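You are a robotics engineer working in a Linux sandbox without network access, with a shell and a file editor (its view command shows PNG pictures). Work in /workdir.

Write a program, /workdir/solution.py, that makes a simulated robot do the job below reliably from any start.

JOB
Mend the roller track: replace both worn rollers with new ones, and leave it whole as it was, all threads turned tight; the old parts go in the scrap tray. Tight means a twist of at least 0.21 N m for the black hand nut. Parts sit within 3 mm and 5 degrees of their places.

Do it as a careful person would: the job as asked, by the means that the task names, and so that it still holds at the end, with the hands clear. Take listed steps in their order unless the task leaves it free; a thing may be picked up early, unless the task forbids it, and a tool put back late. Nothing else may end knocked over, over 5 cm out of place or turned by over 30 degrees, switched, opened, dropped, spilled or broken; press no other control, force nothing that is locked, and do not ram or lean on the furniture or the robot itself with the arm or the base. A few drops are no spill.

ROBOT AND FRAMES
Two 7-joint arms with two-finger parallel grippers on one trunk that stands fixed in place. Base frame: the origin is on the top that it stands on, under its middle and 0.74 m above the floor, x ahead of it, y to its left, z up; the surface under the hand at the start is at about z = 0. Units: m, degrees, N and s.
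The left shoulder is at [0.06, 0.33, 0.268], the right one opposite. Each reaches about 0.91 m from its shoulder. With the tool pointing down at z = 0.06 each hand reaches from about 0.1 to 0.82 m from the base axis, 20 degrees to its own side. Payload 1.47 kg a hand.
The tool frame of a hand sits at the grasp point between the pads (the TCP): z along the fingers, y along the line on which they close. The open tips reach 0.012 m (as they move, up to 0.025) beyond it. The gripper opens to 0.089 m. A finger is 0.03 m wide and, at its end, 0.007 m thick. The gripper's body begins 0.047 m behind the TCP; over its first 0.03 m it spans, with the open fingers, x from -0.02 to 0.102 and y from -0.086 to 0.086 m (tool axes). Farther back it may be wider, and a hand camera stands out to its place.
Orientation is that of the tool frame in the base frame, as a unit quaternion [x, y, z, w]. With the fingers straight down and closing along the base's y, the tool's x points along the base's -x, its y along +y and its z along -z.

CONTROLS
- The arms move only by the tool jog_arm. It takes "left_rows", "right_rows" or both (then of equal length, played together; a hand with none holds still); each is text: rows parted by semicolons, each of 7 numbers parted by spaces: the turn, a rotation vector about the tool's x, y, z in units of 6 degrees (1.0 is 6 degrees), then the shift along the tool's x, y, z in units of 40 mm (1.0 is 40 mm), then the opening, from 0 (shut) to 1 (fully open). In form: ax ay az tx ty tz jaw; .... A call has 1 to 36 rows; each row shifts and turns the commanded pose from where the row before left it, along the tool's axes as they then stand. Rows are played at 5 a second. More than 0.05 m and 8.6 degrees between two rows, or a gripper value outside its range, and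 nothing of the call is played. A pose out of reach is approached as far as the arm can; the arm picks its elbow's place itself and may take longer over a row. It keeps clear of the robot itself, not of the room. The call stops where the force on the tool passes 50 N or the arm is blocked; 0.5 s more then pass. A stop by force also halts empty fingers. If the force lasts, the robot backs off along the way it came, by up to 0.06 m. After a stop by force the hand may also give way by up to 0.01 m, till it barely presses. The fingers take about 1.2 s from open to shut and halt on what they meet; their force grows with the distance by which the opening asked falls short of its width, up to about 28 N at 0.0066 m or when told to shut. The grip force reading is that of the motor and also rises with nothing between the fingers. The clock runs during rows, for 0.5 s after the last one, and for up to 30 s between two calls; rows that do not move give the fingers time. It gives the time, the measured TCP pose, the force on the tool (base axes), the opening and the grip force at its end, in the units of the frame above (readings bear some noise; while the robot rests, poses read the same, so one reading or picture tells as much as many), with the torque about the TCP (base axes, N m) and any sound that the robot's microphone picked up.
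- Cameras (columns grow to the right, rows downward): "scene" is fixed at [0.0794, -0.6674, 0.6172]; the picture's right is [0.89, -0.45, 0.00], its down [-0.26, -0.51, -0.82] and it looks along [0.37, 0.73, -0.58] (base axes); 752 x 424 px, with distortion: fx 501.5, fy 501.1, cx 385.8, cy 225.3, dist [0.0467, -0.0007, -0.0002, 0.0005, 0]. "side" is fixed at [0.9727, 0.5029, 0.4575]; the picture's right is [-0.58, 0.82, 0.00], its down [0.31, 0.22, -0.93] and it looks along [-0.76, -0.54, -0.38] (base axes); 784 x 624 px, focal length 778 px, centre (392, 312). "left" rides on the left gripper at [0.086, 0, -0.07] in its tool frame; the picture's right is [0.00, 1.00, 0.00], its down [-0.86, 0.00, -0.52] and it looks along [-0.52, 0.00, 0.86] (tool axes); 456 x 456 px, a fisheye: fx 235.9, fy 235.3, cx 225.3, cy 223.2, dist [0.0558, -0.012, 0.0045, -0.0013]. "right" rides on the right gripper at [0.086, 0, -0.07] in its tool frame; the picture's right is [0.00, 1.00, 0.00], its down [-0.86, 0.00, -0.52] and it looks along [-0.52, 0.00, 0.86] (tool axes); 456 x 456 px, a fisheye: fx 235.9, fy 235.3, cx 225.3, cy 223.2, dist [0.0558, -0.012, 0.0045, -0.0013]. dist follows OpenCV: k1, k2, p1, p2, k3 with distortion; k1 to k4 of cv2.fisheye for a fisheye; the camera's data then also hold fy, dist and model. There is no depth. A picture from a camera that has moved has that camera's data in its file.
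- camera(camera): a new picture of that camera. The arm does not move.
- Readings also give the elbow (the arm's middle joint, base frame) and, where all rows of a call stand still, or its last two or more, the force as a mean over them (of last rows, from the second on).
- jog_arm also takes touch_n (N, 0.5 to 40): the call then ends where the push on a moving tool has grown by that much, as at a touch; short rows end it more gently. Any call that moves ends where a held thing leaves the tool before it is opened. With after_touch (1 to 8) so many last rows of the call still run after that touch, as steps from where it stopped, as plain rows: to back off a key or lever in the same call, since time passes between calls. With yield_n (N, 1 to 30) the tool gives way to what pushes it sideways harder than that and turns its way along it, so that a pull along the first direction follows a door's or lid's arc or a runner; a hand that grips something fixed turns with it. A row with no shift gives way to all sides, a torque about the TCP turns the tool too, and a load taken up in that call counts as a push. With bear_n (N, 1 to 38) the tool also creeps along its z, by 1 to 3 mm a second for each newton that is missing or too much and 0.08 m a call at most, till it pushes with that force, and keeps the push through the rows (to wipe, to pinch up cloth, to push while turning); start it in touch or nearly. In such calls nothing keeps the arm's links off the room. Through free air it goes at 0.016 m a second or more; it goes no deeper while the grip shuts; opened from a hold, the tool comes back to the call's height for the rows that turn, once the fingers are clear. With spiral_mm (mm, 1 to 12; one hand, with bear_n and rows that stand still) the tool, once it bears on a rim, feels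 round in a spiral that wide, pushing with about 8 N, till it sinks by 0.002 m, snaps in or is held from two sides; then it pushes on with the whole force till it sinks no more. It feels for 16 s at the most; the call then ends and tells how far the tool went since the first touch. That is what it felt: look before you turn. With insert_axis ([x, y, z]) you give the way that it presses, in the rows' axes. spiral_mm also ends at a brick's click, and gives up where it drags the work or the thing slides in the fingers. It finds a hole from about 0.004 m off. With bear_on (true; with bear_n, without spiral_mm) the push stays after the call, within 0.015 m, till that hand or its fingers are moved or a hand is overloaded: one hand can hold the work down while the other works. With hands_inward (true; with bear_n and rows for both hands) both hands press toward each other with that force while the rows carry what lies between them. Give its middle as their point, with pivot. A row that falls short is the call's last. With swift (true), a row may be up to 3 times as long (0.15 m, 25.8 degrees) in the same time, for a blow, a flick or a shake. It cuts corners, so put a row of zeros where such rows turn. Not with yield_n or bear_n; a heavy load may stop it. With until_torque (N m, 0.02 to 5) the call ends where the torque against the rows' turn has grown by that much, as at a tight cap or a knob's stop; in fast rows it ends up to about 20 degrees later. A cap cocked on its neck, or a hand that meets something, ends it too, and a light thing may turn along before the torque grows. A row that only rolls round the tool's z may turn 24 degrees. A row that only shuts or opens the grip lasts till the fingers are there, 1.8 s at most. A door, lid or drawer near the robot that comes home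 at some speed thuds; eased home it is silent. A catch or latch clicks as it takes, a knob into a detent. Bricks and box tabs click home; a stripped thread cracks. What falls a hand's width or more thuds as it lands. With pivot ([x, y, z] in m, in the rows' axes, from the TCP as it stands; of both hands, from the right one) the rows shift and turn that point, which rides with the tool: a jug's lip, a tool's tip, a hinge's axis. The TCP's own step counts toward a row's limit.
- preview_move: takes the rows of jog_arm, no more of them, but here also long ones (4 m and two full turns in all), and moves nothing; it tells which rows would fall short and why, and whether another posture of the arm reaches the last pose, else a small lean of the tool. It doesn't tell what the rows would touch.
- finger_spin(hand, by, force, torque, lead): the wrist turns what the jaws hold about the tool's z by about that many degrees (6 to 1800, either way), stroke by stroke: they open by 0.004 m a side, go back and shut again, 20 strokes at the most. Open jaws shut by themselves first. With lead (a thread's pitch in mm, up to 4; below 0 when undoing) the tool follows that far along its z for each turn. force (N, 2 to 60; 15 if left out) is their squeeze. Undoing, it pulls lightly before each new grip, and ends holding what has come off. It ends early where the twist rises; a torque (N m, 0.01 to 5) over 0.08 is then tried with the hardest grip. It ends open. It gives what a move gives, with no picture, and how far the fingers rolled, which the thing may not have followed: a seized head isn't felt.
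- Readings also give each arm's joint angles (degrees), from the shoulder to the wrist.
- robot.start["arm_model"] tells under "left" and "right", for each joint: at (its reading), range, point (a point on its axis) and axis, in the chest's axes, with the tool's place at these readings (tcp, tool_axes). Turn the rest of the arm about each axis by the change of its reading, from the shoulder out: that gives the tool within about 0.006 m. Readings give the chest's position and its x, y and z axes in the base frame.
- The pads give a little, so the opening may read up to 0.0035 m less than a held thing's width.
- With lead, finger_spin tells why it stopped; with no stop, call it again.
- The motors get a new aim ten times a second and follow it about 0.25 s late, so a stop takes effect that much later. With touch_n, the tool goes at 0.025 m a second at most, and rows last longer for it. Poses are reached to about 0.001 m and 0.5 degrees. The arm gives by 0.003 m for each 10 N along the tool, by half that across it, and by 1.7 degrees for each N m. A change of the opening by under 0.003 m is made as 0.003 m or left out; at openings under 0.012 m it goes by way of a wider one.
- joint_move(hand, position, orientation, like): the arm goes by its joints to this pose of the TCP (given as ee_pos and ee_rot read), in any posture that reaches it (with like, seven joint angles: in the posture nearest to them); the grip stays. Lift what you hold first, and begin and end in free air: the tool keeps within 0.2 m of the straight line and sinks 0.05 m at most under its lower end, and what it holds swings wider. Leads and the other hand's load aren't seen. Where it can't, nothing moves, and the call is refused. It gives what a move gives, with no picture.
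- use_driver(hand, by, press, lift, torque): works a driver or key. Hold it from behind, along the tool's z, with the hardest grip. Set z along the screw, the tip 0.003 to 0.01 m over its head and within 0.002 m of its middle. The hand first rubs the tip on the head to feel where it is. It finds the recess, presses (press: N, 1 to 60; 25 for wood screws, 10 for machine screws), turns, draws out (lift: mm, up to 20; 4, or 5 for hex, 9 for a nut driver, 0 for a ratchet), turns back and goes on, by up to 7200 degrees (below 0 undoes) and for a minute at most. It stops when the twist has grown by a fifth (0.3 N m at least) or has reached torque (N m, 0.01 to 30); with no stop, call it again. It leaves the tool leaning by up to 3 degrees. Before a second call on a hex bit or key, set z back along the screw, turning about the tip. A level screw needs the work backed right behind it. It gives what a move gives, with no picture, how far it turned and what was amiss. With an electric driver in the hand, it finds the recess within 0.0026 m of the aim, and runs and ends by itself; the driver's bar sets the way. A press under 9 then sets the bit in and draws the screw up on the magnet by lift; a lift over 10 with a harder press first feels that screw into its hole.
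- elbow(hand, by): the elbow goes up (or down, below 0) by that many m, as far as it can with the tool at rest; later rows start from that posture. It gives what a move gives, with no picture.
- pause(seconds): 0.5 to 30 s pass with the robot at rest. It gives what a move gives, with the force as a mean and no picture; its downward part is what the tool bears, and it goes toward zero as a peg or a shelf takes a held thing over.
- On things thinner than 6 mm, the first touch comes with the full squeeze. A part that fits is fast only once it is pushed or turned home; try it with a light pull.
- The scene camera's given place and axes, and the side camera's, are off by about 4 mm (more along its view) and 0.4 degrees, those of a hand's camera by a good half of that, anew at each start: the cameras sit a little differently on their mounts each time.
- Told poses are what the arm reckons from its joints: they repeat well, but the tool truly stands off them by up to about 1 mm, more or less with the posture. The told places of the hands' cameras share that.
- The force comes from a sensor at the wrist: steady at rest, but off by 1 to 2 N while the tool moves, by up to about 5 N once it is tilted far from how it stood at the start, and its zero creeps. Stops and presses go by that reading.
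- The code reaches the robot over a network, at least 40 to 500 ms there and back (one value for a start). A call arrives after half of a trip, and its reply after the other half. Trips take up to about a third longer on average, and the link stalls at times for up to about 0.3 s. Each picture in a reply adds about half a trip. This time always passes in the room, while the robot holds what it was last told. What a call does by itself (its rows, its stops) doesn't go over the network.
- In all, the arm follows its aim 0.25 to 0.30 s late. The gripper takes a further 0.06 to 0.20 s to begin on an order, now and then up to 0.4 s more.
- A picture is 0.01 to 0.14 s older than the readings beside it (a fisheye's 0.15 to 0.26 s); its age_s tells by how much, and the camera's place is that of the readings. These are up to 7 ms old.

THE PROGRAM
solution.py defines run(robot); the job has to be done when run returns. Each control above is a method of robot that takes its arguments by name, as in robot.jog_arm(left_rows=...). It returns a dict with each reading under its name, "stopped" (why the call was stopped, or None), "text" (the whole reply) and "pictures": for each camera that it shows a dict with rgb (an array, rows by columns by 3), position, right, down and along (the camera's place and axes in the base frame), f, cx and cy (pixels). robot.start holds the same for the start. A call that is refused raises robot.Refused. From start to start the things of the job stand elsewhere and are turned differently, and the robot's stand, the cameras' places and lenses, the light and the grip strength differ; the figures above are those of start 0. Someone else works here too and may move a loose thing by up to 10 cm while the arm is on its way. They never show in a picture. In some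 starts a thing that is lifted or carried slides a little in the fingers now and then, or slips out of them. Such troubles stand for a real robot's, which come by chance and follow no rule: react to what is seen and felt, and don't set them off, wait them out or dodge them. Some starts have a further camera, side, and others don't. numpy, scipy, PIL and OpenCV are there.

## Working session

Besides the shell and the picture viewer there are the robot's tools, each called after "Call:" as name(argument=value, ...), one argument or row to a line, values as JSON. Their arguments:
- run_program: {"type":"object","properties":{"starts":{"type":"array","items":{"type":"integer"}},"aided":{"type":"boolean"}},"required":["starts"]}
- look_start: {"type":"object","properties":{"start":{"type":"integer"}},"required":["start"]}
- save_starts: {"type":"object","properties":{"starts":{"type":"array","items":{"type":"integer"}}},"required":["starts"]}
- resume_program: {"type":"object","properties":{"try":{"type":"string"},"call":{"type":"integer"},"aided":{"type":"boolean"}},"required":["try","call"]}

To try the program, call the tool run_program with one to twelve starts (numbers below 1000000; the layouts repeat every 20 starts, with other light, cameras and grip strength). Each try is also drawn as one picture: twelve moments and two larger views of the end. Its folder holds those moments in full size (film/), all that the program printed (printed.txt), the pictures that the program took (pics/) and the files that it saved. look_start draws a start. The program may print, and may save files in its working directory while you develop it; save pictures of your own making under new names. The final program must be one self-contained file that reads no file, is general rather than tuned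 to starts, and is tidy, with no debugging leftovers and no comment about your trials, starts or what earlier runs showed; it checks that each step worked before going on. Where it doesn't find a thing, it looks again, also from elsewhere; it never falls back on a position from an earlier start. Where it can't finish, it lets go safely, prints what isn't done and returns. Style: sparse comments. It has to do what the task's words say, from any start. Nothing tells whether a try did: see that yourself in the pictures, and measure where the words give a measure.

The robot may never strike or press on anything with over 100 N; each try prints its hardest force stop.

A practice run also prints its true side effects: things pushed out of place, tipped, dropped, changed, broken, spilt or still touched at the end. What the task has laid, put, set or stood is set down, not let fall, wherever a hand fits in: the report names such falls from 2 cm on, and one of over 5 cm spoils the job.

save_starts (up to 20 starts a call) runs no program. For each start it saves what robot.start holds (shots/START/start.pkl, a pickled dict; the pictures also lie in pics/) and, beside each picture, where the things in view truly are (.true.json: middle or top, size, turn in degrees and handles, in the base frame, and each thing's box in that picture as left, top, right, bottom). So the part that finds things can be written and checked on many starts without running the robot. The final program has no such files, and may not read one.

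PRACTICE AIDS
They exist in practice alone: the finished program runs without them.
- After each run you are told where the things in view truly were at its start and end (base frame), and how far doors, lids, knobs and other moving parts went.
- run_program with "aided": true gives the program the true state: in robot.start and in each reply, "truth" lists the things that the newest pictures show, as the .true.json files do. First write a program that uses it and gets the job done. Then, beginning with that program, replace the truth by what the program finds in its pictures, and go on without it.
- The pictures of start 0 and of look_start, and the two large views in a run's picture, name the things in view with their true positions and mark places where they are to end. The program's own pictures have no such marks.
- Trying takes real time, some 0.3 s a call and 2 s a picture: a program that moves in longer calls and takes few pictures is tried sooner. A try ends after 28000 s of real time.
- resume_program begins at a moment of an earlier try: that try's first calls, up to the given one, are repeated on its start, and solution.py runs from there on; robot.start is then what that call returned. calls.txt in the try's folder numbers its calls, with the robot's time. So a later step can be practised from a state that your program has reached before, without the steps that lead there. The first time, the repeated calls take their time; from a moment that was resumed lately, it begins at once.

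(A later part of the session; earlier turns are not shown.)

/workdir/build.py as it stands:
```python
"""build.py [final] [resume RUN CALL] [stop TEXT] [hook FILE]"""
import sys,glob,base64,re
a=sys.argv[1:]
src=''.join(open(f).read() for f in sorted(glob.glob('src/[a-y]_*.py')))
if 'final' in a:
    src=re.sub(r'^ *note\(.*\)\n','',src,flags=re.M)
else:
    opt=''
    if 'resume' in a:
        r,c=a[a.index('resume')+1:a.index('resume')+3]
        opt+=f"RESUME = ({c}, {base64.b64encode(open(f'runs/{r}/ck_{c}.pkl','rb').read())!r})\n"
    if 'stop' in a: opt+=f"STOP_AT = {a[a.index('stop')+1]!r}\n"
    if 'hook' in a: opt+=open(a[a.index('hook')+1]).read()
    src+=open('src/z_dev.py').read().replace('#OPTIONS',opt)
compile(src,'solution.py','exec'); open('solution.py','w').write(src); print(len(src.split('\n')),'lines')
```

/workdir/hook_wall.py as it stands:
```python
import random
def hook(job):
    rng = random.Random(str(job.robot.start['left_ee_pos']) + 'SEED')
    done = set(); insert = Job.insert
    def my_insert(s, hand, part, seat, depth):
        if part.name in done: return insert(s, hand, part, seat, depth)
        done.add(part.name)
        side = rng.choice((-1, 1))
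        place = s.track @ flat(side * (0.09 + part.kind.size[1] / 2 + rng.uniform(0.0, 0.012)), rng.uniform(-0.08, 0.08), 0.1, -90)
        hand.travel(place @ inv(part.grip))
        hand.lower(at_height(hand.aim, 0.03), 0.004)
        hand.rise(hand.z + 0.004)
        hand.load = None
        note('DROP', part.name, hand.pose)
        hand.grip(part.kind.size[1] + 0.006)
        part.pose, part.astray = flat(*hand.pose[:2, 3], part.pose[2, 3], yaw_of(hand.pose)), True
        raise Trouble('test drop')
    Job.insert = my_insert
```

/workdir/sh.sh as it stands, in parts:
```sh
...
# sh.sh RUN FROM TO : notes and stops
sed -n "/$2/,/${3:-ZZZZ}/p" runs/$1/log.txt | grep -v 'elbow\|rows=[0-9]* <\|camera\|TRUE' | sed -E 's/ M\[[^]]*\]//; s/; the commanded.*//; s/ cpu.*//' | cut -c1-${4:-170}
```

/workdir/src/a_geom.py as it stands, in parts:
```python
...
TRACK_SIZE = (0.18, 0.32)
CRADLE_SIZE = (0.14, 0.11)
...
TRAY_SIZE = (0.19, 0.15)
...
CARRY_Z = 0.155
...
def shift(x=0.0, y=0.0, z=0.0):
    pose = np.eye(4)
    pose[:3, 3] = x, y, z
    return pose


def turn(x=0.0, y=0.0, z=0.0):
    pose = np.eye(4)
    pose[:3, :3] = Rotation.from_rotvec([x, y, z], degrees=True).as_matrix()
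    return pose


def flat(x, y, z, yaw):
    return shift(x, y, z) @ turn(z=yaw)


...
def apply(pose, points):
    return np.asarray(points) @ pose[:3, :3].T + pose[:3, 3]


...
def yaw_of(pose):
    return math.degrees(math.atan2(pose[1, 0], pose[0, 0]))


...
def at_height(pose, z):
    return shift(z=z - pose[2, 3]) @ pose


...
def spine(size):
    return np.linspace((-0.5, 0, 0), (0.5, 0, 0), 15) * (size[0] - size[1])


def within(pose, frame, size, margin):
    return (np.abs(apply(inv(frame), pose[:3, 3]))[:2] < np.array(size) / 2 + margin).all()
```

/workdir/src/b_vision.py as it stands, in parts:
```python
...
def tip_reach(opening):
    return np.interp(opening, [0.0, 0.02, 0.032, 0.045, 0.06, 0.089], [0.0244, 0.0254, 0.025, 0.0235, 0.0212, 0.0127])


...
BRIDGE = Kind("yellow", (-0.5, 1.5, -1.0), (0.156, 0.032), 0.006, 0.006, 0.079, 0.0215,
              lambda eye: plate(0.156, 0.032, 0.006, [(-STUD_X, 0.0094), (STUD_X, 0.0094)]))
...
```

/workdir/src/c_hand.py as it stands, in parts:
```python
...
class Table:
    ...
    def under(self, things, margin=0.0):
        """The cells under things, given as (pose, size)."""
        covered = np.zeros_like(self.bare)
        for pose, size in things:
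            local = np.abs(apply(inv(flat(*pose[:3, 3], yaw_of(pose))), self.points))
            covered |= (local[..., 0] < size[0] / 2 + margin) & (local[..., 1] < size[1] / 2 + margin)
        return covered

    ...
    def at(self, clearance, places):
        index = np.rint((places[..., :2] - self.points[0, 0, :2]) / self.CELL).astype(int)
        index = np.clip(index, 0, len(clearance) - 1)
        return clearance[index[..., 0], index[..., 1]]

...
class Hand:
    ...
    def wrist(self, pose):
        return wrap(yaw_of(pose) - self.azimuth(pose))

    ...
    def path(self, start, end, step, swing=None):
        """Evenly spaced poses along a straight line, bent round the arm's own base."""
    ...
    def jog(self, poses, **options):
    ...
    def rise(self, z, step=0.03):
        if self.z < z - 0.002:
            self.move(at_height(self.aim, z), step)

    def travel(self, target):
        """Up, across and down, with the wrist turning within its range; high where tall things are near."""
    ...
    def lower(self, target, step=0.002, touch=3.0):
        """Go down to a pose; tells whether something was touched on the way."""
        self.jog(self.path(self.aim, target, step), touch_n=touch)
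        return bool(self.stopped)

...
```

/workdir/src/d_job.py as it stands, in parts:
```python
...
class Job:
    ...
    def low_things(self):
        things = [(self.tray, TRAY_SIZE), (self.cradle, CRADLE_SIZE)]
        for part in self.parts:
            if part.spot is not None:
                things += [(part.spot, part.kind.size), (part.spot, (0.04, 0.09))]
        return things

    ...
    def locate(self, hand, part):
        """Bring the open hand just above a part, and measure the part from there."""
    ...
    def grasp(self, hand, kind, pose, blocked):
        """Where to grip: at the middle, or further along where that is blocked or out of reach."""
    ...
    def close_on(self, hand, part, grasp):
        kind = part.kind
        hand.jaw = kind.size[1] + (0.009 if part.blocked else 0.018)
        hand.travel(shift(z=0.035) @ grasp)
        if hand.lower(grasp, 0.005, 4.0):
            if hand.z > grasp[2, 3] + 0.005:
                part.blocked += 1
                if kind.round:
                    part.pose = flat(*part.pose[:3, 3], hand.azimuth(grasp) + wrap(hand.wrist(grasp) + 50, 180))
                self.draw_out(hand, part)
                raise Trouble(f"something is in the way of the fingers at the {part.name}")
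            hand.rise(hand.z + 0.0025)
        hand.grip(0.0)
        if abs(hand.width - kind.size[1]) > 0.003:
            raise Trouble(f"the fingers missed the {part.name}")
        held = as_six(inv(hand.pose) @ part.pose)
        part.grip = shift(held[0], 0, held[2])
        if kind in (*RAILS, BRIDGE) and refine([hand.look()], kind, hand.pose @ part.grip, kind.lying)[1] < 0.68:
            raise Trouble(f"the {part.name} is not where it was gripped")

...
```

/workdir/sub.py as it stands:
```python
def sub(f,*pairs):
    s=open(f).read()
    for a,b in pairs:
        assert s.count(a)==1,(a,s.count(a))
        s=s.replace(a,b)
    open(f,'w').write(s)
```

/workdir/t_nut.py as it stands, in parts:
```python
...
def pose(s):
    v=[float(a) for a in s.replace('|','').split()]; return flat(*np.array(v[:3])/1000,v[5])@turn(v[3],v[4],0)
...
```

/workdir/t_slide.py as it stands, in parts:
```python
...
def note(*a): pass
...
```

```bash
cd /workdir && for s in 62 65 72; do echo "=== $s"; sed -E 's/roller\[[0-9]+, -?[0-9]+, 46\]@-?90\/90 //g; s/ worn.*//; s/ M\[[^]]*\]//; s/ q\[[^]]*\]//; s/; the commanded.*//; s/\(the readings.*//' runs/028_start$s/log.txt | grep -B9 -A3 "passed its limit" | grep -v TROUBLE | cut -c1-200 | head -32; done
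```

```text
=== 62
   TRUE roller[344, 502, 25]@-76/90 roller[359, 444, 25]@-76/90 rail[411, 649, 9]@-60/0 rail[216, 679, 9]@-40/0 bridge[546, 619, 16]@10/0 nut[110, 649, 9]@-92/0 nut[305, 695, 9]@-80/0
## locate first new roller [0.094 0.028] <342.0 500.0 25.0 | 0.0 0.0 12.0> <343.4 502.2 24.9 | -0.0 -0.0 14.0> 0.882
191 [701] l jog_ar ft_rows=1 <344.2 501.6 73.1 | 0.1 -0.1 14.1> F[-0.1, -0.3, 0.1] w0.0461 g0  
192 [704] l jog_ar ft_rows=8,touch_n=4.0 <344.1 502.7 38.0 | 0.1 -0.1 14.1> F[0.0, -0.4, 0.3] w0.0461 g0  
193 [705] l jog_ar ft_rows=1 <344.1 502.6 38.0 | -0.0 -0.1 14.1> F[-0.1, -0.1, 0.4] w0.0275 g28  
194 [708] l jog_ar ft_rows=7 <343.5 501.9 87.6 | -0.0 -0.1 14.3> F[0.2, 0.1, -1.3] w0.0275 g28  
195 [709] l jog_ar ft_rows=3 <343.4 502.0 154.7 | 0.1 -0.1 14.1> F[0.4, -0.4, -1.3] w0.0275 g28  
196 [713] l jog_ar ft_rows=14 <321.0 219.5 154.4 | 0.0 0.0 -89.7> F[0.1, -0.4, -1.3] w0.0275 g28  
197 [714] l jog_ar ft_rows=1 <321.5 219.4 113.3 | 0.2 -0.0 -89.7> F[-0.3, -0.4, -0.9] w0.0275 g28  
198 [719] l jog_ar ft_rows=21,touch_n=3.0 <321.5 219.5 39.7 | 1.0 -0.5 -89.7> F[-5.3, 3.0, 2.6] w0.0275 g28 stopped in row 20 (left hand): the force on the tool passed its limit at 50 N 
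199 [720] l jog_ar ft_rows=1 <321.1 220.2 43.0 | 0.9 -0.4 -89.5> F[0.3, -0.4, -1.2] w0.0275 g28  ['stops so far: 1, the hardest at 50 N']
## DROP first new roller <321.1 220.2 43.0 | 0.9 -0.4 -89.5>
200 [722] l jog_ar ft_rows=1 <321.3 220.2 43.0 | 1.0 -0.5 -89.5> F[0.4, -0.3, 0.1] w0.0337 g0  ['stops so far: 1, the hardest at 50 N']
--
## candidate [0.094 0.028] 0.893 <321.3 222.2 20.0 | 0.0 0.0 -84.0> <321.9 220.8 16.4 | 0.1 -2.6 -87.9> 0.934
## candidate [0.094 0.028] 0.901 <321.3 224.2 10.0 | 0.0 0.0 -84.0> <321.8 223.3 11.0 | 0.1 -3.0 -88.0> 0.921
## candidate [0.094 0.028] 0.737 <321.3 212.2 50.0 | 0.0 0.0 -84.0> <322.0 217.7 23.5 | 0.1 -3.3 -87.9> 0.908
206 [735] l jog_ar ft_rows=2 <321.5 221.7 155.1 | 0.2 -2.5 -88.0> F[0.2, -0.5, 0.3] w0.0464 g0  ['stops so far: 1, the hardest at 50 N']
207 [739] l jog_ar ft_rows=17,touch_n=4.0 <322.1 221.2 74.9 | 0.0 -2.5 -88.0> F[0.5, -0.4, 0.0] w0.0464 g0  ['stops so far: 1, the hardest at 50 N']
209 [740] l camera  <322.2 221.2 75.0 | 0.2 -2.5 -88.0> F[0.2, -0.3, 0.2] w0.0464 g0  
   TRUE roller[322, 221, 14]@-178/90 roller[359, 444, 25]@-76/90 rail[411, 649, 9]@-60/0 rail[216, 679, 9]@-40/0 bridge[546, 619, 16]@10/0 nut[110, 649, 9]@-92/0 nut[305, 695, 9]@-80/0
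## locate first new roller [0.094 0.028] <321.9 220.8 16.4 | 0.1 -2.6 -87.9> <321.6 221.6 13.4 | 0.1 -0.7 -87.9> 0.908
210 [742] l jog_ar ft_rows=1 <320.7 221.3 62.1 | 0.1 -0.8 -88.1> F[-0.1, -0.3, 0.2] w0.0464 g0  ['stops so far: 1, the hardest at 50 N']
211 [744] l jog_ar ft_rows=8,touch_n=4.0 <321.4 222.2 37.3 | 0.5 -1.1 -88.1> F[-0.1, -0.5, 0.1] w0.0464 g0 stopped in row 8 (left hand): the force on the tool passed its limit at 50 N 
## beside first new roller 0.018 <339.8 200.0 -0.0 | 0.0 0.0 -179.8>
212 [745] l jog_ar ft_rows=4 <321.0 221.9 155.9 | 0.4 -1.1 -87.9> F[0.3, -0.5, 0.2] w0.0464 g0  ['stops so far: 2, the hardest at 50 N']
213 [747] l jog_ar ft_rows=1 <320.9 222.0 155.6 | 0.3 -1.1 -87.9> F[0.3, -0.4, 0.1] w0.0 g23  ['stops so far: 2, the hardest at 50 N']
=== 65
## candidate [0.094 0.028] 0.896 <273.8 215.1 20.0 | 0.0 0.0 -90.0> <273.3 215.8 14.3 | -0.0 -3.7 -88.7> 0.908
## candidate [0.094 0.028] 0.900 <273.8 219.1 10.0 | 0.0 0.0 -90.0> <273.3 217.4 10.8 | -0.0 -3.8 -88.7> 0.908
## candidate [0.094 0.028] 0.719 <273.8 203.1 50.0 | 0.0 0.0 -84.0> <273.4 212.3 22.2 | 0.2 -3.9 -88.7> 0.947
204 [738] l jog_ar ft_rows=2 <273.5 218.2 155.1 | -0.0 -3.7 -89.0> F[-0.1, -0.4, 0.2] w0.0456 g0  
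205 [742] l jog_ar ft_rows=18,touch_n=4.0 <274.2 217.6 68.6 | -0.1 -3.6 -89.0> F[-0.4, -0.4, 0.0] w0.0456 g0  
207 [743] l camera  <274.2 217.6 68.7 | -0.0 -3.7 -89.0> F[-0.2, -0.5, -0.2] w0.0456 g0  
   TRUE roller[274, 215, 14]@-179/90 roller[366, 431, 25]@-109/90 rail[441, 590, 9]@-40/0 rail[156, 649, 9]@-40/0 bridge[470, 726, 16]@-140/0 nut[321, 605, 9]@141/0 nut[275, 724, 9]@-141/0
## locate first new roller [0.094 0.028] <273.3 217.4 10.8 | -0.0 -3.8 -88.7> <272.9 214.9 14.4 | -0.0 -0.4 -88.8> 0.914
208 [744] l jog_ar ft_rows=1 <273.5 214.5 61.8 | 0.2 -0.5 -88.7> F[0.0, -0.3, 0.1] w0.0456 g0  
209 [746] l jog_ar ft_rows=7,touch_n=4.0 <274.1 214.8 37.3 | 0.3 -0.7 -88.7> F[-1.0, -0.1, 2.4] w0.0456 g0 stopped in row 7 (left hand): the force on the tool passed its limit at 50 N 
## beside first new roller 0.016 <289.3 149.6 -0.0 | 0.0 0.0 -179.8>
210 [748] l jog_ar ft_rows=4 <274.2 215.3 155.0 | 0.3 -0.7 -88.7> F[0.1, -0.3, 0.0] w0.0456 g0  ['stops so far: 1, the hardest at 50 N']
211 [750] l jog_ar ft_rows=1 <274.3 215.3 154.9 | 0.1 -0.6 -88.7> F[0.1, -0.1, 0.0] w0.0 g16  ['stops so far: 1, the hardest at 50 N']
=== 72
## candidate [0.094 0.028] 0.539 <234.9 391.1 10.0 | 0.0 0.0 -174.0> <232.8 393.2 12.0 | 0.2 6.3 -170.8> 0.842
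## candidate [0.094 0.028] 0.759 <384.9 89.1 50.0 | 0.0 0.0 -84.0> <384.5 95.8 21.5 | 0.1 -4.0 -87.1> 0.829
## candidate [0.094 0.028] 0.651 <264.9 343.1 50.0 | 0.0 0.0 -162.0> <246.3 349.3 42.6 | -0.2 -3.2 -156.4> 0.951
208 [768] l jog_ar ft_rows=2 <383.5 101.7 154.8 | -0.1 -4.5 -87.0> F[0.7, -0.1, 0.0] w0.0456 g0  ['head pan, tilt: [8.8, 65.9]']
209 [773] l jog_ar ft_rows=18,touch_n=4.0 <384.2 102.1 71.6 | -0.1 -4.5 -86.9> F[0.7, 0.3, 1.1] w0.0456 g0 stopped in row 18 (left hand): TOUCH
210 [774] l jog_ar ft_rows=1 <384.0 102.3 81.4 | -0.0 -4.6 -86.9> F[0.6, 0.1, 0.4] w0.0456 g0  ['head pan, tilt: [8.8, 65.9]']
212 [775] l camera  <384.0 102.2 81.3 | -0.1 -4.5 -86.9> F[0.7, 0.0, 0.3] w0.0456 g0  
   TRUE roller[384, 98, 14]@-177/90 roller[239, 373, 25]@-71/90 rail[290, 575, 9]@-30/0 rail[440, 604, 9]@-50/0 bridge[274, 666, 16]@-100/0 nut[110, 650, 9]@-91/0 nut[410, -190, 9]@-171/0
## locate first new roller [0.094 0.028] <383.9 100.6 11.8 | 0.1 -4.5 -87.1> <383.8 98.1 14.5 | 0.1 -0.9 -87.1> 0.914
213 [777] l jog_ar ft_rows=1 <383.9 99.6 72.3 | -0.2 -2.6 -86.9> F[0.9, -0.2, 0.7] w0.0456 g0 stopped in row 1 (left hand): the force on the tool passed its limit at 50 N 
214 [779] l jog_ar ft_rows=6 <383.6 99.9 155.6 | 0.0 -2.7 -86.9> F[0.6, 0.2, 0.4] w0.0456 g0  ['head pan, tilt: [8.8, 65.9]', 'stops so far: 1, the hardest at 50 N']
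## STEP fit the first new roller at call 214 cpu 22.142
215 [780] l elbow by=0.3 <383.6 99.8 155.5 | -0.1 -2.8 -86.9> F[0.7, -0.1, 0.5] w0.0456 g0  ['head pan, tilt: [8.8, 65.9]', 'stops so far: 1, the hardest at 50 N']
```

```bash
cd /workdir && sed -E 's/roller\[[0-9]+, -?[0-9]+, 46\]@-?90\/90 //g; s/ worn.*//; s/ M\[[^]]*\]//; s/ q\[[^]]*\]//; s/; the commanded.*//; s/\(the readings.*//' runs/028_start62/log.txt | grep -A26 "DROP far rail" | cut -c1-200
```

```text
## DROP far rail <528.9 200.2 67.1 | 0.0 0.0 -89.8>
322 [950] l jog_ar ft_rows=1 <529.2 200.2 67.2 | 0.0 0.0 -89.8> F[-0.4, -0.7, 0.0] w0.0236 g0  ['stops so far: 2, the hardest at 50 N']
## TROUBLE fit the far rail test drop
323 [952] l jog_ar ft_rows=6 <528.9 200.2 154.9 | 0.0 0.0 -89.8> F[-0.1, -0.5, 0.0] w0.0236 g0  ['stops so far: 2, the hardest at 50 N']
## STEP fit the far rail at call 323 cpu 34.859
324 [953] l elbow by=0.3 <528.9 200.2 154.6 | 0.0 0.0 -89.8> F[-0.2, -0.6, 0.0] w0.0236 g0  ['stops so far: 2, the hardest at 50 N']
325 [955] l jog_ar ft_rows=2 <529.3 200.1 220.6 | -0.3 0.2 -89.8> F[-0.2, -0.4, -0.2] w0.0884 g0  ['stops so far: 2, the hardest at 50 N']
327 [956] l camera  <529.3 200.1 220.5 | -0.3 0.2 -89.8> F[-0.1, -0.6, -0.1] w0.0884 g0  
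   TRUE rail[411, 649, 9]@-60/0 rail[529, 200, 9]@-90/0 bridge[546, 619, 16]@10/0 nut[110, 649, 9]@-92/0 nut[305, 695, 9]@-80/0
## candidate [0.300 0.018] 0.718 <531.2 156.2 60.0 | 0.0 0.0 -90.0> <530.0 167.6 41.9 | 0.0 2.8 -89.6> 0.882
## candidate [0.300 0.018] 0.923 <529.2 200.2 10.0 | 0.0 0.0 -90.0> <529.7 200.5 8.6 | -0.0 -0.2 -89.6> 1.000
328 [963] l jog_ar ft_rows=2 <529.5 201.1 155.1 | 0.0 0.0 -89.4> F[-0.2, -0.6, -0.1] w0.0364 g0  ['stops so far: 2, the hardest at 50 N']
329 [968] l jog_ar ft_rows=17,touch_n=4.0 <529.2 200.6 73.1 | 0.0 0.0 -89.4> F[-0.4, -0.4, -0.2] w0.0364 g0  ['stops so far: 2, the hardest at 50 N']
331 [969] l camera  <529.2 200.6 73.5 | 0.0 0.0 -89.4> F[-0.5, -0.5, -0.3] w0.0364 g0  
   TRUE rail[411, 649, 9]@-60/0 rail[529, 200, 9]@-90/0 bridge[546, 619, 16]@10/0 nut[110, 649, 9]@-92/0 nut[305, 695, 9]@-80/0
## locate far rail [0.300 0.018] <529.7 200.5 8.6 | -0.0 -0.2 -89.6> <529.7 200.3 8.9 | -0.0 0.0 -89.6> 1.000
332 [970] l jog_ar ft_rows=1 <533.0 200.1 69.1 | -0.1 -0.1 -89.4> F[1.9, 0.6, 8.2] w0.036 g0  ['stops so far: 2, the hardest at 50 N']
333 [971] l jog_ar ft_rows=1 <533.2 199.6 68.7 | -0.2 -0.2 -89.8> F[4.0, 0.3, 15.4] w0.036 g0  ['stops so far: 2, the hardest at 50 N']
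334 [972] l jog_ar ft_rows=1 <532.9 199.8 68.4 | -0.2 -0.2 -89.8> F[7.9, 0.2, 21.8] w0.0356 g0  ['stops so far: 2, the hardest at 50 N']
## TROUBLE fit the far rail the left arm does not reach [0.53 0.2  0.06]
335 [974] l jog_ar ft_rows=6 <522.1 200.8 139.4 | 0.2 0.2 -89.7> F[-0.3, -0.4, 0.0] w0.0364 g0  ['stops so far: 2, the hardest at 50 N']
336 [976] l jog_ar ft_rows=2 <533.4 200.0 154.5 | -0.5 -0.2 -89.8> F[-0.4, -0.4, -0.4] w0.0364 g0  ['stops so far: 2, the hardest at 50 N']
## STEP fit the far rail at call 336 cpu 39.987
337 [978] l jog_ar ft_rows=7 <533.0 199.3 339.4 | -0.4 -0.2 -89.8> F[-0.4, -0.9, -0.5] w0.0364 g0  ['stops so far: 2, the hardest at 50 N']
338 [982] l jog_ar ft_rows=18 <299.3 619.9 339.8 | -0.1 -0.1 40.3> F[-0.2, -0.3, -0.1] w0.0364 g0  ['stops so far: 2, the hardest at 50 N']
339 [984] l joint_ osition=[0.2993, 0.6199, 0.3398],like=[-50.46179035804073, -30, 0, 130, 0, 70, -10.113813192768987],ntation=[0.9386490108926201, 0.34487104234073895, 0.0009996262096833013, 0.000999
340 [985] l elbow by=0.3 <299.7 620.0 340.3 | 0.0 -0.3 40.1> F[-0.4, -0.4, -0.1] w0.0364 g0  ['stops so far: 2, the hardest at 50 N']
```

```bash
cd /workdir && rm -rf src && cp -r old/src_ctx6a src && grep -n "def locate" -B1 -A28 src/d_job.py | head -50; grep -n "^CARRY_Z" -B3 -A3 src/a_geom.py
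```

```text
228-
229:    def locate(self, hand, part):
230-        """Bring the open hand just above a part, and measure the part from there."""
231-        for kind, pose, views in self.sightings(hand, part):
232-            for _ in range(4):
233-                hand.jaw = kind.size[1] + 0.018
234-                above = shift(z=0.045) @ self.grasp(hand, kind, pose, part.blocked)
235-                hand.travel(at_height(above, max(above[2, 3], CARRY_Z)) if views else above)
236-                if views and hand.lower(above, 0.005, 4.0):
237-                    hand.rise(hand.z + 0.01)
238-                view, guess = hand.look(), pose
239-                if views:
240-                    kind, pose, support = refine_stray(views + [view], kind, guess)
241-                else:
242-                    pose, support = refine([view], kind, guess, kind.lying)
243-                note("locate", part.name, kind.size, guess, pose, support)
244-                if support < (0.55 if views and kind not in NUTS else 0.7):
245-                    break
246-                if views and not self.plausible(hand, part, pose):
247-                    break
248-                if norm(pose[:3, 3] - guess[:3, 3]) < 0.006 and abs(wrap(yaw_of(pose) - yaw_of(guess))) < 20:
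249-                    part.blocked *= apart(pose, part.pose) < 0.02
250-                    part.kind, part.pose = orient_nut(view, kind, pose) if views and kind in NUTS else (kind, pose)
251-                    part.astray = False
252-                    return
253-        raise Trouble(f"the {part.name} is not found")
254-
255-    # ---- handling
256-
257-    def grasp(self, hand, kind, pose, blocked):
--
375-
376:    def locate_upright(self, hand, part):
377-        self.locate(hand, part)
378-        for _ in range(3):
379-            if part.kind in UPRIGHT:
380-                self.tip_over(hand, part)
381-        if part.kind in UPRIGHT:
382-            raise Trouble(f"the {part.name} is not upright")
383-
384-    def insert(self, hand, part, seat, depth):
385-        """Lower the held part into its seat, feeling for the holes where it catches."""
386-        for _ in range(2):
387-            hand.travel(shift(z=depth + 0.015) @ seat @ inv(part.grip))
388-            self.in_hand(hand, part)
389-            target = seat @ inv(part.grip)
390-            hand.settle(shift(z=depth + 0.003) @ target)
391-            for push in range(4):
392-                if push:
393-                    hand.jog([hand.aim] * 3, bear_n=8, spiral_mm=3)
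31-
32-ATTEMPTS = 6
33-FULL_OPENING = 0.089
34:CARRY_Z = 0.155
35-HIGH_Z = 0.34
36-TABLE_RGB = np.array([90.0, 115.0, 148.0])
37-FINGERS = np.array([(0, y, 0) for y in (-0.025, 0.025)])
```

```bash
cd /workdir && python3 - <<'E'
from sub import sub
sub('src/d_job.py',
('''    def locate(self, hand, part):
        """Bring the open hand just above a part, and measure the part from there."""
''','''    def hemmed_by(self, part, pose):
        """The side of a thing that is too near for the hand to get at a part on the table, or None."""
        things = [(self.track, TRACK_SIZE)]
        if part.blocked:
            things += [(self.cradle, CRADLE_SIZE), (self.tray, TRAY_SIZE)]
        gap, side = min((nearest_side(pose, *thing) for thing in things), key=lambda near: near[0])
        return side if pose[2, 3] < 0.021 and -0.012 < gap < 0.05 else None

    def hover(self, part, pose):
        return shift(z=0.045 if self.hemmed_by(part, pose) is None else 0.08)

    def measure(self, hand, part):
        """Bring the open hand just above a part, and measure the part from there."""
'''),
('''                above = shift(z=0.045) @ self.grasp(hand, kind, pose, part.blocked)
''','''                above = self.hover(part, pose) @ self.grasp(hand, kind, pose, part.blocked)
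'''),
('''                if views and hand.lower(above, 0.005, 4.0):
''','''                if views and hand.lower(above, 0.003, 4.0):
'''),
('''    # ---- handling

''','''    def locate(self, hand, part):
        self.measure(hand, part)
        for _ in range(3):
            side = self.hemmed_by(part, part.pose)
            if side is None or not self.draw_out(hand, part, side):
                return
            self.measure(hand, part)

    # ---- handling

    def draw_out(self, hand, part, side):
        """Draw a part away from that side under the shut fingertips; tells whether it could be tried."""
        away = shift(*side[:3, 0] * (0.065 - apply(inv(side), part.pose[:3, 3])[0]))
        goal = apply(away @ part.pose, spine(part.kind.size))
        note("draw out", part.name, part.pose, side, self.table.at(self.table.airway, goal).min())
        if (self.table.at(self.table.airway, goal).min() < 0.035
                or self.table.at(self.table.under(self.low_things(), part.kind.size[1] / 2), goal).any()):
            return False
        x, y, z = apply(part.pose, (0.035 if part.kind is BRIDGE else 0, 0, 0))
        press = flat(x, y, z + part.kind.bottom + tip_reach(0), yaw_of(side))
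        if abs(hand.wrist(press)) > 160 or self.table.at(self.table.airway, apply(away @ press, (0.1, 0, 0))) < 0.02:
            press = press @ turn(z=180)
        hand.jaw = 0.0
        hand.travel(at_height(press, 0.11))
        touched = hand.lower(shift(z=-0.01) @ press) and hand.z < press[2, 3] + 0.01
        if touched:
            hand.jog(hand.path(hand.aim, away @ hand.aim, 0.004), bear_n=6)
            part.pose, part.astray = away @ part.pose, True
        hand.rise(CARRY_Z, 0.015)
        return touched

'''),
('''        hand.travel(shift(z=0.035) @ grasp)
        if hand.lower(grasp, 0.005, 4.0):
''','''        hand.travel(self.hover(part, part.pose) @ grasp)
        if hand.lower(grasp, 0.0025, 4.0):
'''))
sub('src/a_geom.py',
('''def within(pose, frame, size, margin):
''','''def nearest_side(pose, frame, size):
    """The gap between a pose and a rectangle, and the frame of that side, with x leading outward."""
    sides = [frame @ turn(z=90 * i) @ shift(size[i % 2] / 2) for i in range(4)]
    return max(((apply(inv(side), pose[:3, 3])[0], side) for side in sides), key=lambda near: near[0])


def within(pose, frame, size, margin):
'''))
sub('hook_wall.py',('0.03), 0.004)','0.03), 0.002)'),('rng.uniform(-0.08, 0.08), 0.1, -90)','rng.uniform(-0.08, 0.08), 0.11, -90)'),
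("side = rng.choice((-1, 1))","side = rng.choice((-1, 1)) if s.table.at(s.table.airway, apply(s.track, (0.17, 0, 0))) > 0.02 else -1"))
E
python3 build.py hook hook_wall.py
```

```text
1311 lines
```

Call:
run_program(
  starts=[62,65,72,68],
  aided=true,
)

```text
start 62: the program ran to its end; ended at 2175 s after 675 calls; force stops 1, the hardest at 50 N; side effects: none; picture: runs/029_start62/film.png
truly, at the start (base frame, m): orange roller middle [0.43, 0.33, 0.046], turned -90.0 degrees; orange roller middle [0.344, 0.502, 0.025], turned -76.0 degrees; orange roller middle [0.43, 0.226, 0.046], turned -90.0 degrees; orange roller middle [0.359, 0.444, 0.025], turned -76.0 degrees; orange roller middle [0.43, 0.122, 0.046], turned -90.0 degrees; orange roller middle [0.43, 0.07, 0.046], turned -90.0 degrees; white guide rail middle [0.371, 0.2, 0.064], turned -90.0 degrees; white guide rail middle [0.489, 0.2, 0.064], turned -90.0 degrees; yellow sensor bridge middle [0.43, 0.2, 0.089], turned -90.0 degrees; black hand nut middle [0.371, 0.2, 0.094], turned -90.0 degrees; black hand nut middle [0.489, 0.2, 0.094], turned -90.0 degrees; worn roller middle [0.43, 0.278, 0.046], turned -90.0 degrees; worn roller middle [0.43, 0.174, 0.046], turned -90.0 degrees; scrap top [0.402, -0.097, 0.004], turned -56.0 degrees; roller cradle middle [0.351, 0.473, 0.014], turned -76.0 degrees; scrap tray middle [0.402, -0.097, 0.018], turned -56.0 degrees
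truly, at the end (base frame, m): orange roller middle [0.43, 0.33, 0.046], turned -90.0 degrees; orange roller middle [0.431, 0.174, 0.046], turned 90.0 degrees; orange roller middle [0.43, 0.226, 0.046], turned -90.0 degrees; orange roller middle [0.43, 0.278, 0.046], turned 90.0 degrees; orange roller middle [0.43, 0.122, 0.046], turned -90.0 degrees; orange roller middle [0.43, 0.07, 0.046], turned -90.0 degrees; white guide rail middle [0.371, 0.2, 0.064], turned -90.0 degrees; white guide rail middle [0.489, 0.2, 0.064], turned -90.0 degrees; yellow sensor bridge middle [0.431, 0.2, 0.089], turned -91.0 degrees; black hand nut middle [0.371, 0.2, 0.094], turned -158.0 degrees; black hand nut middle [0.489, 0.2, 0.094], turned -165.0 degrees; worn roller middle [0.417, -0.12, 0.018], turned -56.0 degrees; worn roller middle [0.387, -0.073, 0.018], turned -56.0 degrees; scrap top [0.402, -0.097, 0.004], turned -56.0 degrees; roller cradle middle [0.351, 0.473, 0.014], turned -76.0 degrees
While trying to fit the first new roller: test drop
While trying to fit the second new roller: test drop
While trying to fit the far rail: test drop
While trying to fit the near rail: test drop
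While trying to fit the bridge: test drop
While trying to tighten the near nut: test drop
While trying to tighten the far nut: test drop
The track is mended.

start 65: the program ran to its end; ended at 1787 s after 606 calls; force stops 2, the hardest at 50 N; side effects: none; picture: runs/029_start65/film.png
truly, at the start (base frame, m): orange roller middle [0.38, 0.28, 0.046], turned -90.0 degrees; orange roller middle [0.386, 0.488, 0.025], turned -109.0 degrees; orange roller middle [0.38, 0.176, 0.046], turned -90.0 degrees; orange roller middle [0.366, 0.431, 0.025], turned -109.0 degrees; orange roller middle [0.38, 0.072, 0.046], turned -90.0 degrees; orange roller middle [0.38, 0.02, 0.046], turned -90.0 degrees; white guide rail middle [0.321, 0.15, 0.064], turned -90.0 degrees; white guide rail middle [0.439, 0.15, 0.064], turned -90.0 degrees; yellow sensor bridge middle [0.38, 0.15, 0.089], turned -90.0 degrees; black hand nut middle [0.321, 0.15, 0.094], turned -90.0 degrees; black hand nut middle [0.439, 0.15, 0.094], turned -90.0 degrees; worn roller middle [0.38, 0.228, 0.046], turned -90.0 degrees; worn roller middle [0.38, 0.124, 0.046], turned -90.0 degrees; scrap top [0.326, -0.155, 0.004], turned -80.0 degrees; leaflet middle [0.657, 0.179, 0.133], turned -98.0 degrees; scrap tray middle [0.326, -0.155, 0.018], turned -80.0 degrees
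truly, at the end (base frame, m): orange roller middle [0.38, 0.28, 0.046], turned -90.0 degrees; orange roller middle [0.38, 0.228, 0.046], turned 90.0 degrees; orange roller middle [0.38, 0.176, 0.046], turned -90.0 degrees; orange roller middle [0.38, 0.124, 0.046], turned 90.0 degrees; orange roller middle [0.38, 0.072, 0.046], turned -90.0 degrees; orange roller middle [0.38, 0.02, 0.046], turned -90.0 degrees; white guide rail middle [0.321, 0.149, 0.064], turned -90.0 degrees; white guide rail middle [0.439, 0.149, 0.064], turned -90.0 degrees; yellow sensor bridge middle [0.381, 0.15, 0.089], turned -90.0 degrees; black hand nut middle [0.321, 0.15, 0.094], turned -162.0 degrees; black hand nut middle [0.226, 0.226, 0.009], turned 179.0 degrees; worn roller middle [0.331, -0.183, 0.018], turned -81.0 degrees; worn roller middle [0.321, -0.127, 0.018], turned -81.0 degrees; scrap top [0.326, -0.155, 0.004], turned -80.0 degrees; roller cradle middle [0.376, 0.46, 0.014], turned -109.0 degrees; scrap tray middle [0.326, -0.155, 0.018], turned -80.0 degrees
While trying to fit the first new roller: test drop
While trying to fit the second new roller: test drop
While trying to fit the far rail: test drop
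While trying to fit the near rail: test drop
While trying to fit the bridge: the left arm was stopped: stopped in row 1 (left hand): the force on the tool passed its limit at 50 N (the readings are from after the stop); the commanded pose is now the measured one
While trying to tighten the near nut: test drop
While trying to tighten the far nut: test drop
While trying to tighten the far nut: the fingers missed the far nut
While trying to tighten the far nut: the fingers missed the far nut
While trying to tighten the far nut: the fingers missed the far nut
While trying to tighten the far nut: the fingers missed the far nut
While trying to tighten the far nut: the fingers missed the far nut
Not done: tighten the far nut; check the finished track

start 72: the program ran to its end; ended at 2123 s after 618 calls; force stops 2, the hardest at 50 N; side effects: none; picture: runs/029_start72/film.png
truly, at the start (base frame, m): orange roller middle [0.28, 0.23, 0.046], turned -90.0 degrees; orange roller middle [0.219, 0.429, 0.025], turned -71.0 degrees; orange roller middle [0.28, 0.126, 0.046], turned -90.0 degrees; orange roller middle [0.239, 0.373, 0.025], turned -71.0 degrees; orange roller middle [0.28, 0.022, 0.046], turned -90.0 degrees; orange roller middle [0.28, -0.03, 0.046], turned -90.0 degrees; white guide rail middle [0.221, 0.1, 0.064], turned -90.0 degrees; white guide rail middle [0.339, 0.1, 0.064], turned -90.0 degrees; yellow sensor bridge middle [0.28, 0.1, 0.089], turned -90.0 degrees; black hand nut middle [0.221, 0.1, 0.094], turned -90.0 degrees; black hand nut middle [0.339, 0.1, 0.094], turned -90.0 degrees; worn roller middle [0.28, 0.178, 0.046], turned -90.0 degrees; worn roller middle [0.28, 0.074, 0.046], turned -90.0 degrees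; scrap top [0.21, -0.178, 0.004], turned -110.0 degrees; leaflet middle [0.487, 0.175, 0.133], turned -88.0 degrees; roller cradle middle [0.229, 0.401, 0.014], turned -71.0 degrees
truly, at the end (base frame, m): orange roller middle [0.28, 0.23, 0.046], turned -90.0 degrees; orange roller middle [0.281, 0.074, 0.046], turned 90.0 degrees; orange roller middle [0.28, 0.126, 0.046], turned -90.0 degrees; orange roller middle [0.279, 0.178, 0.046], turned 90.0 degrees; orange roller middle [0.28, 0.022, 0.046], turned -90.0 degrees; orange roller middle [0.28, -0.03, 0.046], turned -90.0 degrees; white guide rail middle [0.222, 0.1, 0.064], turned -90.0 degrees; white guide rail middle [0.339, 0.099, 0.064], turned -90.0 degrees; yellow sensor bridge middle [0.281, 0.1, 0.089], turned -90.0 degrees; black hand nut middle [0.221, 0.1, 0.094], turned -133.0 degrees; black hand nut middle [0.339, 0.1, 0.094], turned -145.0 degrees; worn roller middle [0.202, -0.205, 0.018], turned -109.0 degrees; worn roller middle [0.218, -0.152, 0.018], turned -109.0 degrees; scrap top [0.21, -0.179, 0.004], turned -109.0 degrees; roller cradle middle [0.229, 0.401, 0.014], turned -71.0 degrees; circlip carton middle [0.6, -0.535, 0.045], turned -98.0 degrees
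While trying to fit the first new roller: test drop
While trying to fit the second new roller: test drop
While trying to fit the far rail: test drop
While trying to fit the near rail: test drop
While trying to fit the bridge: test drop
While trying to tighten the near nut: test drop
While trying to tighten the far nut: test drop
The track is mended.

start 68: the program ran to its end; ended at 1924 s after 637 calls; force stops 0; side effects: none; picture: runs/029_start68/film.png
truly, at the start (base frame, m): orange roller middle [0.43, 0.18, 0.046], turned -90.0 degrees; orange roller middle [0.515, 0.352, 0.025], turned -116.0 degrees; orange roller middle [0.43, 0.076, 0.046], turned -90.0 degrees; orange roller middle [0.489, 0.298, 0.025], turned -116.0 degrees; orange roller middle [0.43, -0.028, 0.046], turned -90.0 degrees; orange roller middle [0.43, -0.08, 0.046], turned -90.0 degrees; white guide rail middle [0.371, 0.05, 0.064], turned -90.0 degrees; white guide rail middle [0.489, 0.05, 0.064], turned -90.0 degrees; yellow sensor bridge middle [0.43, 0.05, 0.089], turned -90.0 degrees; black hand nut middle [0.371, 0.05, 0.094], turned -90.0 degrees; black hand nut middle [0.489, 0.05, 0.094], turned -90.0 degrees; worn roller middle [0.43, 0.128, 0.046], turned -90.0 degrees; worn roller middle [0.43, 0.024, 0.046], turned -90.0 degrees; scrap top [0.424, -0.263, 0.004], turned -71.0 degrees; roller cradle middle [0.502, 0.325, 0.014], turned -116.0 degrees; scrap tray middle [0.424, -0.263, 0.018], turned -71.0 degrees
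truly, at the end (base frame, m): orange roller middle [0.43, 0.18, 0.046], turned -90.0 degrees; orange roller middle [0.43, 0.024, 0.046], turned 90.0 degrees; orange roller middle [0.43, 0.076, 0.046], turned -90.0 degrees; orange roller middle [0.429, 0.128, 0.046], turned 90.0 degrees; orange roller middle [0.43, -0.028, 0.046], turned -90.0 degrees; orange roller middle [0.43, -0.08, 0.046], turned -90.0 degrees; white guide rail middle [0.371, 0.05, 0.064], turned -90.0 degrees; white guide rail middle [0.489, 0.05, 0.064], turned -90.0 degrees; yellow sensor bridge middle [0.431, 0.05, 0.089], turned -90.0 degrees; black hand nut middle [0.371, 0.05, 0.094], turned 146.0 degrees; black hand nut middle [0.489, 0.05, 0.094], turned 177.0 degrees; worn roller middle [0.417, -0.234, 0.018], turned -71.0 degrees; worn roller middle [0.438, -0.287, 0.018], turned -71.0 degrees; scrap top [0.424, -0.263, 0.004], turned -71.0 degrees
While trying to fit the first new roller: test drop
While trying to fit the second new roller: test drop
While trying to fit the far rail: test drop
While trying to fit the near rail: test drop
While trying to fit the bridge: test drop
While trying to tighten the near nut: test drop
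While trying to tighten the far nut: test drop
The track is mended.
```

```bash
cd /workdir && cat > flt.sh <<'E'
sed -E 's/roller\[[0-9]+, -?[0-9]+, 46\]@-?90\/90 //g; s/rail\[[0-9]+, -?[0-9]+, 64\]@-?90\/0 //g; s/ worn\[.*//; s/ M\[[^]]*\]//; s/ q\[[^]]*\]//; s/; the commanded.*//; s/\(the readings.*//; s/ +\[.(stops so|head pan).*//; s/stopped in row [0-9]+ \(left hand\)://; s/the force on the tool //; s/ft_rows=//' runs/$1/log.txt | grep -v candidate
E
for s in 62 65 72; do echo "=== $s"; sh flt.sh 029_start$s | grep -B2 -A2 "passed its limit" | grep -v TROUBLE | cut -c1-150 | head -14; done; echo; sh flt.sh 029_start65 | grep -A32 "DROP far nut" | cut -c1-170
```

```text
=== 62
258 [878] l jog_ar 1 <319.3 221.8 122.2 | 0.1 -0.1 -90.1> F[-0.2, -0.3, -1.4] w0.0275 g28  
259 [886] l jog_ar 36,touch_n=3.0 <319.6 222.3 50.9 | 0.1 -0.1 -90.1> F[-0.1, -0.6, -1.3] w0.0275 g28  
260 [889] l jog_ar 11,touch_n=3.0 <319.7 222.1 34.2 | 0.7 -0.2 -90.2> F[-0.3, -0.4, -1.1] w0.0275 g28  passed its limit at 50 N 
261 [890] l jog_ar 1 <319.4 222.4 38.0 | 0.7 -0.2 -90.2> F[-0.4, -0.3, -1.9] w0.0275 g28
## DROP second new roller <319.4 222.4 38.0 | 0.7 -0.2 -90.2>
=== 65
440 [1252] l jog_ar 1 <263.6 151.7 131.0 | -0.0 0.2 -90.2> F[0.0, -0.7, -1.4] w0.0319 g28  
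441 [1260] l jog_ar 36,touch_n=3.0 <264.4 151.2 59.0 | -0.0 0.2 -90.2> F[-0.2, -0.5, -1.6] w0.0319 g28  
442 [1261] l jog_ar 15,touch_n=3.0 <263.6 151.8 56.8 | 0.6 0.1 -90.0> F[-4.0, 2.8, 3.5] w0.0319 g28  passed its limit at 50 N 
443 [1262] l jog_ar 1 <263.9 151.6 56.8 | 0.8 -0.0 -89.8> F[-0.1, -0.3, -1.5] w0.0319 g28  passed its limit at 50 N 
444 [1264] l jog_ar 4 <263.6 151.7 155.0 | 0.8 -0.0 -89.8> F[0.0, -0.5, -1.5] w0.0319 g28
445 [1268] l jog_ar 18 <470.1 726.0 155.0 | 0.1 0.0 -50.2> F[-0.1, -0.5, -1.7] w0.0319 g28
=== 72
193 [754] l jog_ar 1 <172.5 86.0 123.4 | 0.3 -0.2 -89.8> F[0.6, 0.1, -0.6] w0.0276 g28
194 [762] l jog_ar 36,touch_n=3.0 <171.8 85.8 50.8 | 0.3 -0.0 -89.8> F[0.5, 0.2, -0.7] w0.0276 g28
195 [765] l jog_ar 11,touch_n=3.0 <171.9 85.1 38.4 | 0.5 -0.0 -89.5> F[-4.8, 5.2, 10.3] w0.0276 g27  passed its limit at 50 N 
196 [766] l jog_ar 1 <171.5 84.6 42.3 | 0.3 -0.0 -89.7> F[0.7, 0.3, -0.8] w0.0276 g28
## DROP first new roller <171.5 84.6 42.3 | 0.3 -0.0 -89.7>
--
262 [928] l jog_ar 1 <172.3 124.8 122.0 | -0.3 0.0 -89.9> F[0.5, 0.1, -0.9] w0.0276 g28
263 [936] l jog_ar 36,touch_n=3.0 <172.1 125.1 50.5 | -0.3 0.0 -89.9> F[0.5, 0.0, -0.5] w0.0276 g28
264 [939] l jog_ar 11,touch_n=3.0 <171.3 124.5 36.1 | 0.6 -0.1 -89.8> F[0.8, 0.1, -0.4] w0.0276 g27  passed its limit at 50 N 
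265 [940] l jog_ar 1 <171.0 124.9 40.0 | 0.6 -0.1 -89.8> F[0.4, 0.1, -0.7] w0.0276 g28
## DROP second new roller <171.0 124.9 40.0 | 0.6 -0.1 -89.8>

## DROP far nut <271.7 226.2 50.0 | 0.0 -0.2 -90.3>
547 [1649] l jog_ar 1 <271.8 226.2 50.0 | 0.0 -0.2 -90.3> F[0.0, -0.6, 0.0] w0.0379 g0
## TROUBLE tighten the far nut test drop
548 [1651] l jog_ar 8 <271.2 225.5 155.6 | 0.1 -0.2 -90.3> F[-0.1, -0.6, 0.0] w0.0379 g0
## STEP tighten the far nut at call 548 cpu 72.757
549 [1652] l elbow by=0.3 <271.3 225.6 155.1 | 0.0 -0.2 -90.2> F[-0.2, -0.6, 0.0] w0.0379 g0
550 [1654] l jog_ar 2 <271.1 226.0 219.8 | -0.2 0.3 -90.2> F[0.1, -0.7, 0.0] w0.0883 g0
552 [1655] l camera  <271.1 226.1 219.7 | -0.2 0.4 -90.2> F[0.0, -0.7, 0.0] w0.0883 g0  
   TRUE bridge[381, 150, 89]@-90/0 nut[321, 150, 94]@-162/0 nut[272, 226, 9]@178/0
553 [1667] l jog_ar 9 <271.3 226.2 154.8 | 0.1 -0.1 -26.3> F[0.2, -0.6, -0.1] w0.0504 g0
554 [1671] l jog_ar 15,touch_n=4.0 <272.2 225.8 110.7 | 0.1 -0.2 -26.3> F[0.0, -0.6, 0.1] w0.0504 g0
556 [1672] l camera  <272.2 225.8 110.9 | 0.1 -0.2 -26.3> F[-0.1, -0.7, -0.1] w0.0504 g0  
   TRUE bridge[381, 150, 89]@-90/0 nut[321, 150, 94]@-162/0 nut[272, 226, 9]@178/0
## locate far nut [0.032 0.032] <271.5 225.6 11.1 | -0.2 -0.2 -26.5> <271.4 226.2 9.8 | -1.3 0.5 -26.5> 0.929
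## boss 44.698 46.056
## draw out far nut <271.4 226.2 9.8 | -1.3 0.5 -26.5> <289.2 150.1 -0.0 | 0.0 0.0 179.8> 0.142
557 [1675] l jog_ar 2 <271.6 225.9 154.2 | 0.0 0.0 -26.3> F[-0.2, -0.6, 0.0] w0.0 g21
558 [1680] l jog_ar 21 <271.7 226.1 154.5 | 0.2 -0.2 179.8> F[-0.1, -0.7, 0.1] w0.0 g21
559 [1681] l jog_ar 1 <271.0 226.2 109.6 | -0.1 -0.2 179.9> F[-0.5, -0.5, -0.1] w0.0 g21
560 [1689] l jog_ar 36,touch_n=3.0 <272.4 225.9 42.4 | 0.0 0.0 179.8> F[-0.3, -0.6, 0.8] w0.0 g22  TOUCH
561 [1692] l jog_ar 12,bear_n=6 <227.3 225.4 42.2 | 0.1 0.2 179.9> F[1.4, -0.6, 7.3] w0.0 g21
562 [1694] l jog_ar 8 <225.5 226.3 152.4 | -0.0 0.1 179.9> F[0.3, -0.5, -0.2] w0.0 g21
563 [1695] l jog_ar 1 <227.4 224.9 155.0 | 0.0 -0.1 179.9> F[-0.8, -0.7, 0.0] w0.0 g21
564 [1697] l jog_ar 2 <224.4 226.1 220.7 | 0.2 0.1 179.8> F[0.1, -0.5, 0.0] w0.0655 g0
566 [1698] l camera  <224.2 226.1 220.5 | 0.1 0.2 179.8> F[-0.2, -0.5, -0.1] w0.0888 g0  
   TRUE bridge[381, 150, 89]@-90/0 nut[321, 150, 94]@-162/0 nut[226, 226, 9]@179/0
567 [1714] l jog_ar 20 <224.6 225.7 153.9 | -0.1 0.1 -32.3> F[0.0, -0.6, 0.0] w0.0499 g0
568 [1720] l jog_ar 27,touch_n=4.0 <224.7 226.0 73.0 | -0.1 0.1 -32.5> F[0.0, -0.6, 0.1] w0.0499 g0
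570 [1721] l camera  <224.7 225.9 73.1 | -0.3 0.0 -32.5> F[0.2, -0.6, 0.1] w0.0499 g0  
   TRUE bridge[381, 150, 89]@-90/0 nut[321, 150, 94]@-162/0 nut[226, 226, 9]@179/0
## locate far nut [0.032 0.032] <225.1 225.5 10.2 | -0.2 0.2 -32.2> <225.4 225.7 9.4 | -1.4 0.9 -32.2> 0.988
## boss 53.044 51.302
571 [1727] l jog_ar 19,touch_n=4.0 <224.7 226.0 73.1 | -0.3 0.0 -32.5> F[0.1, -0.6, 0.0] w0.0499 g0
```

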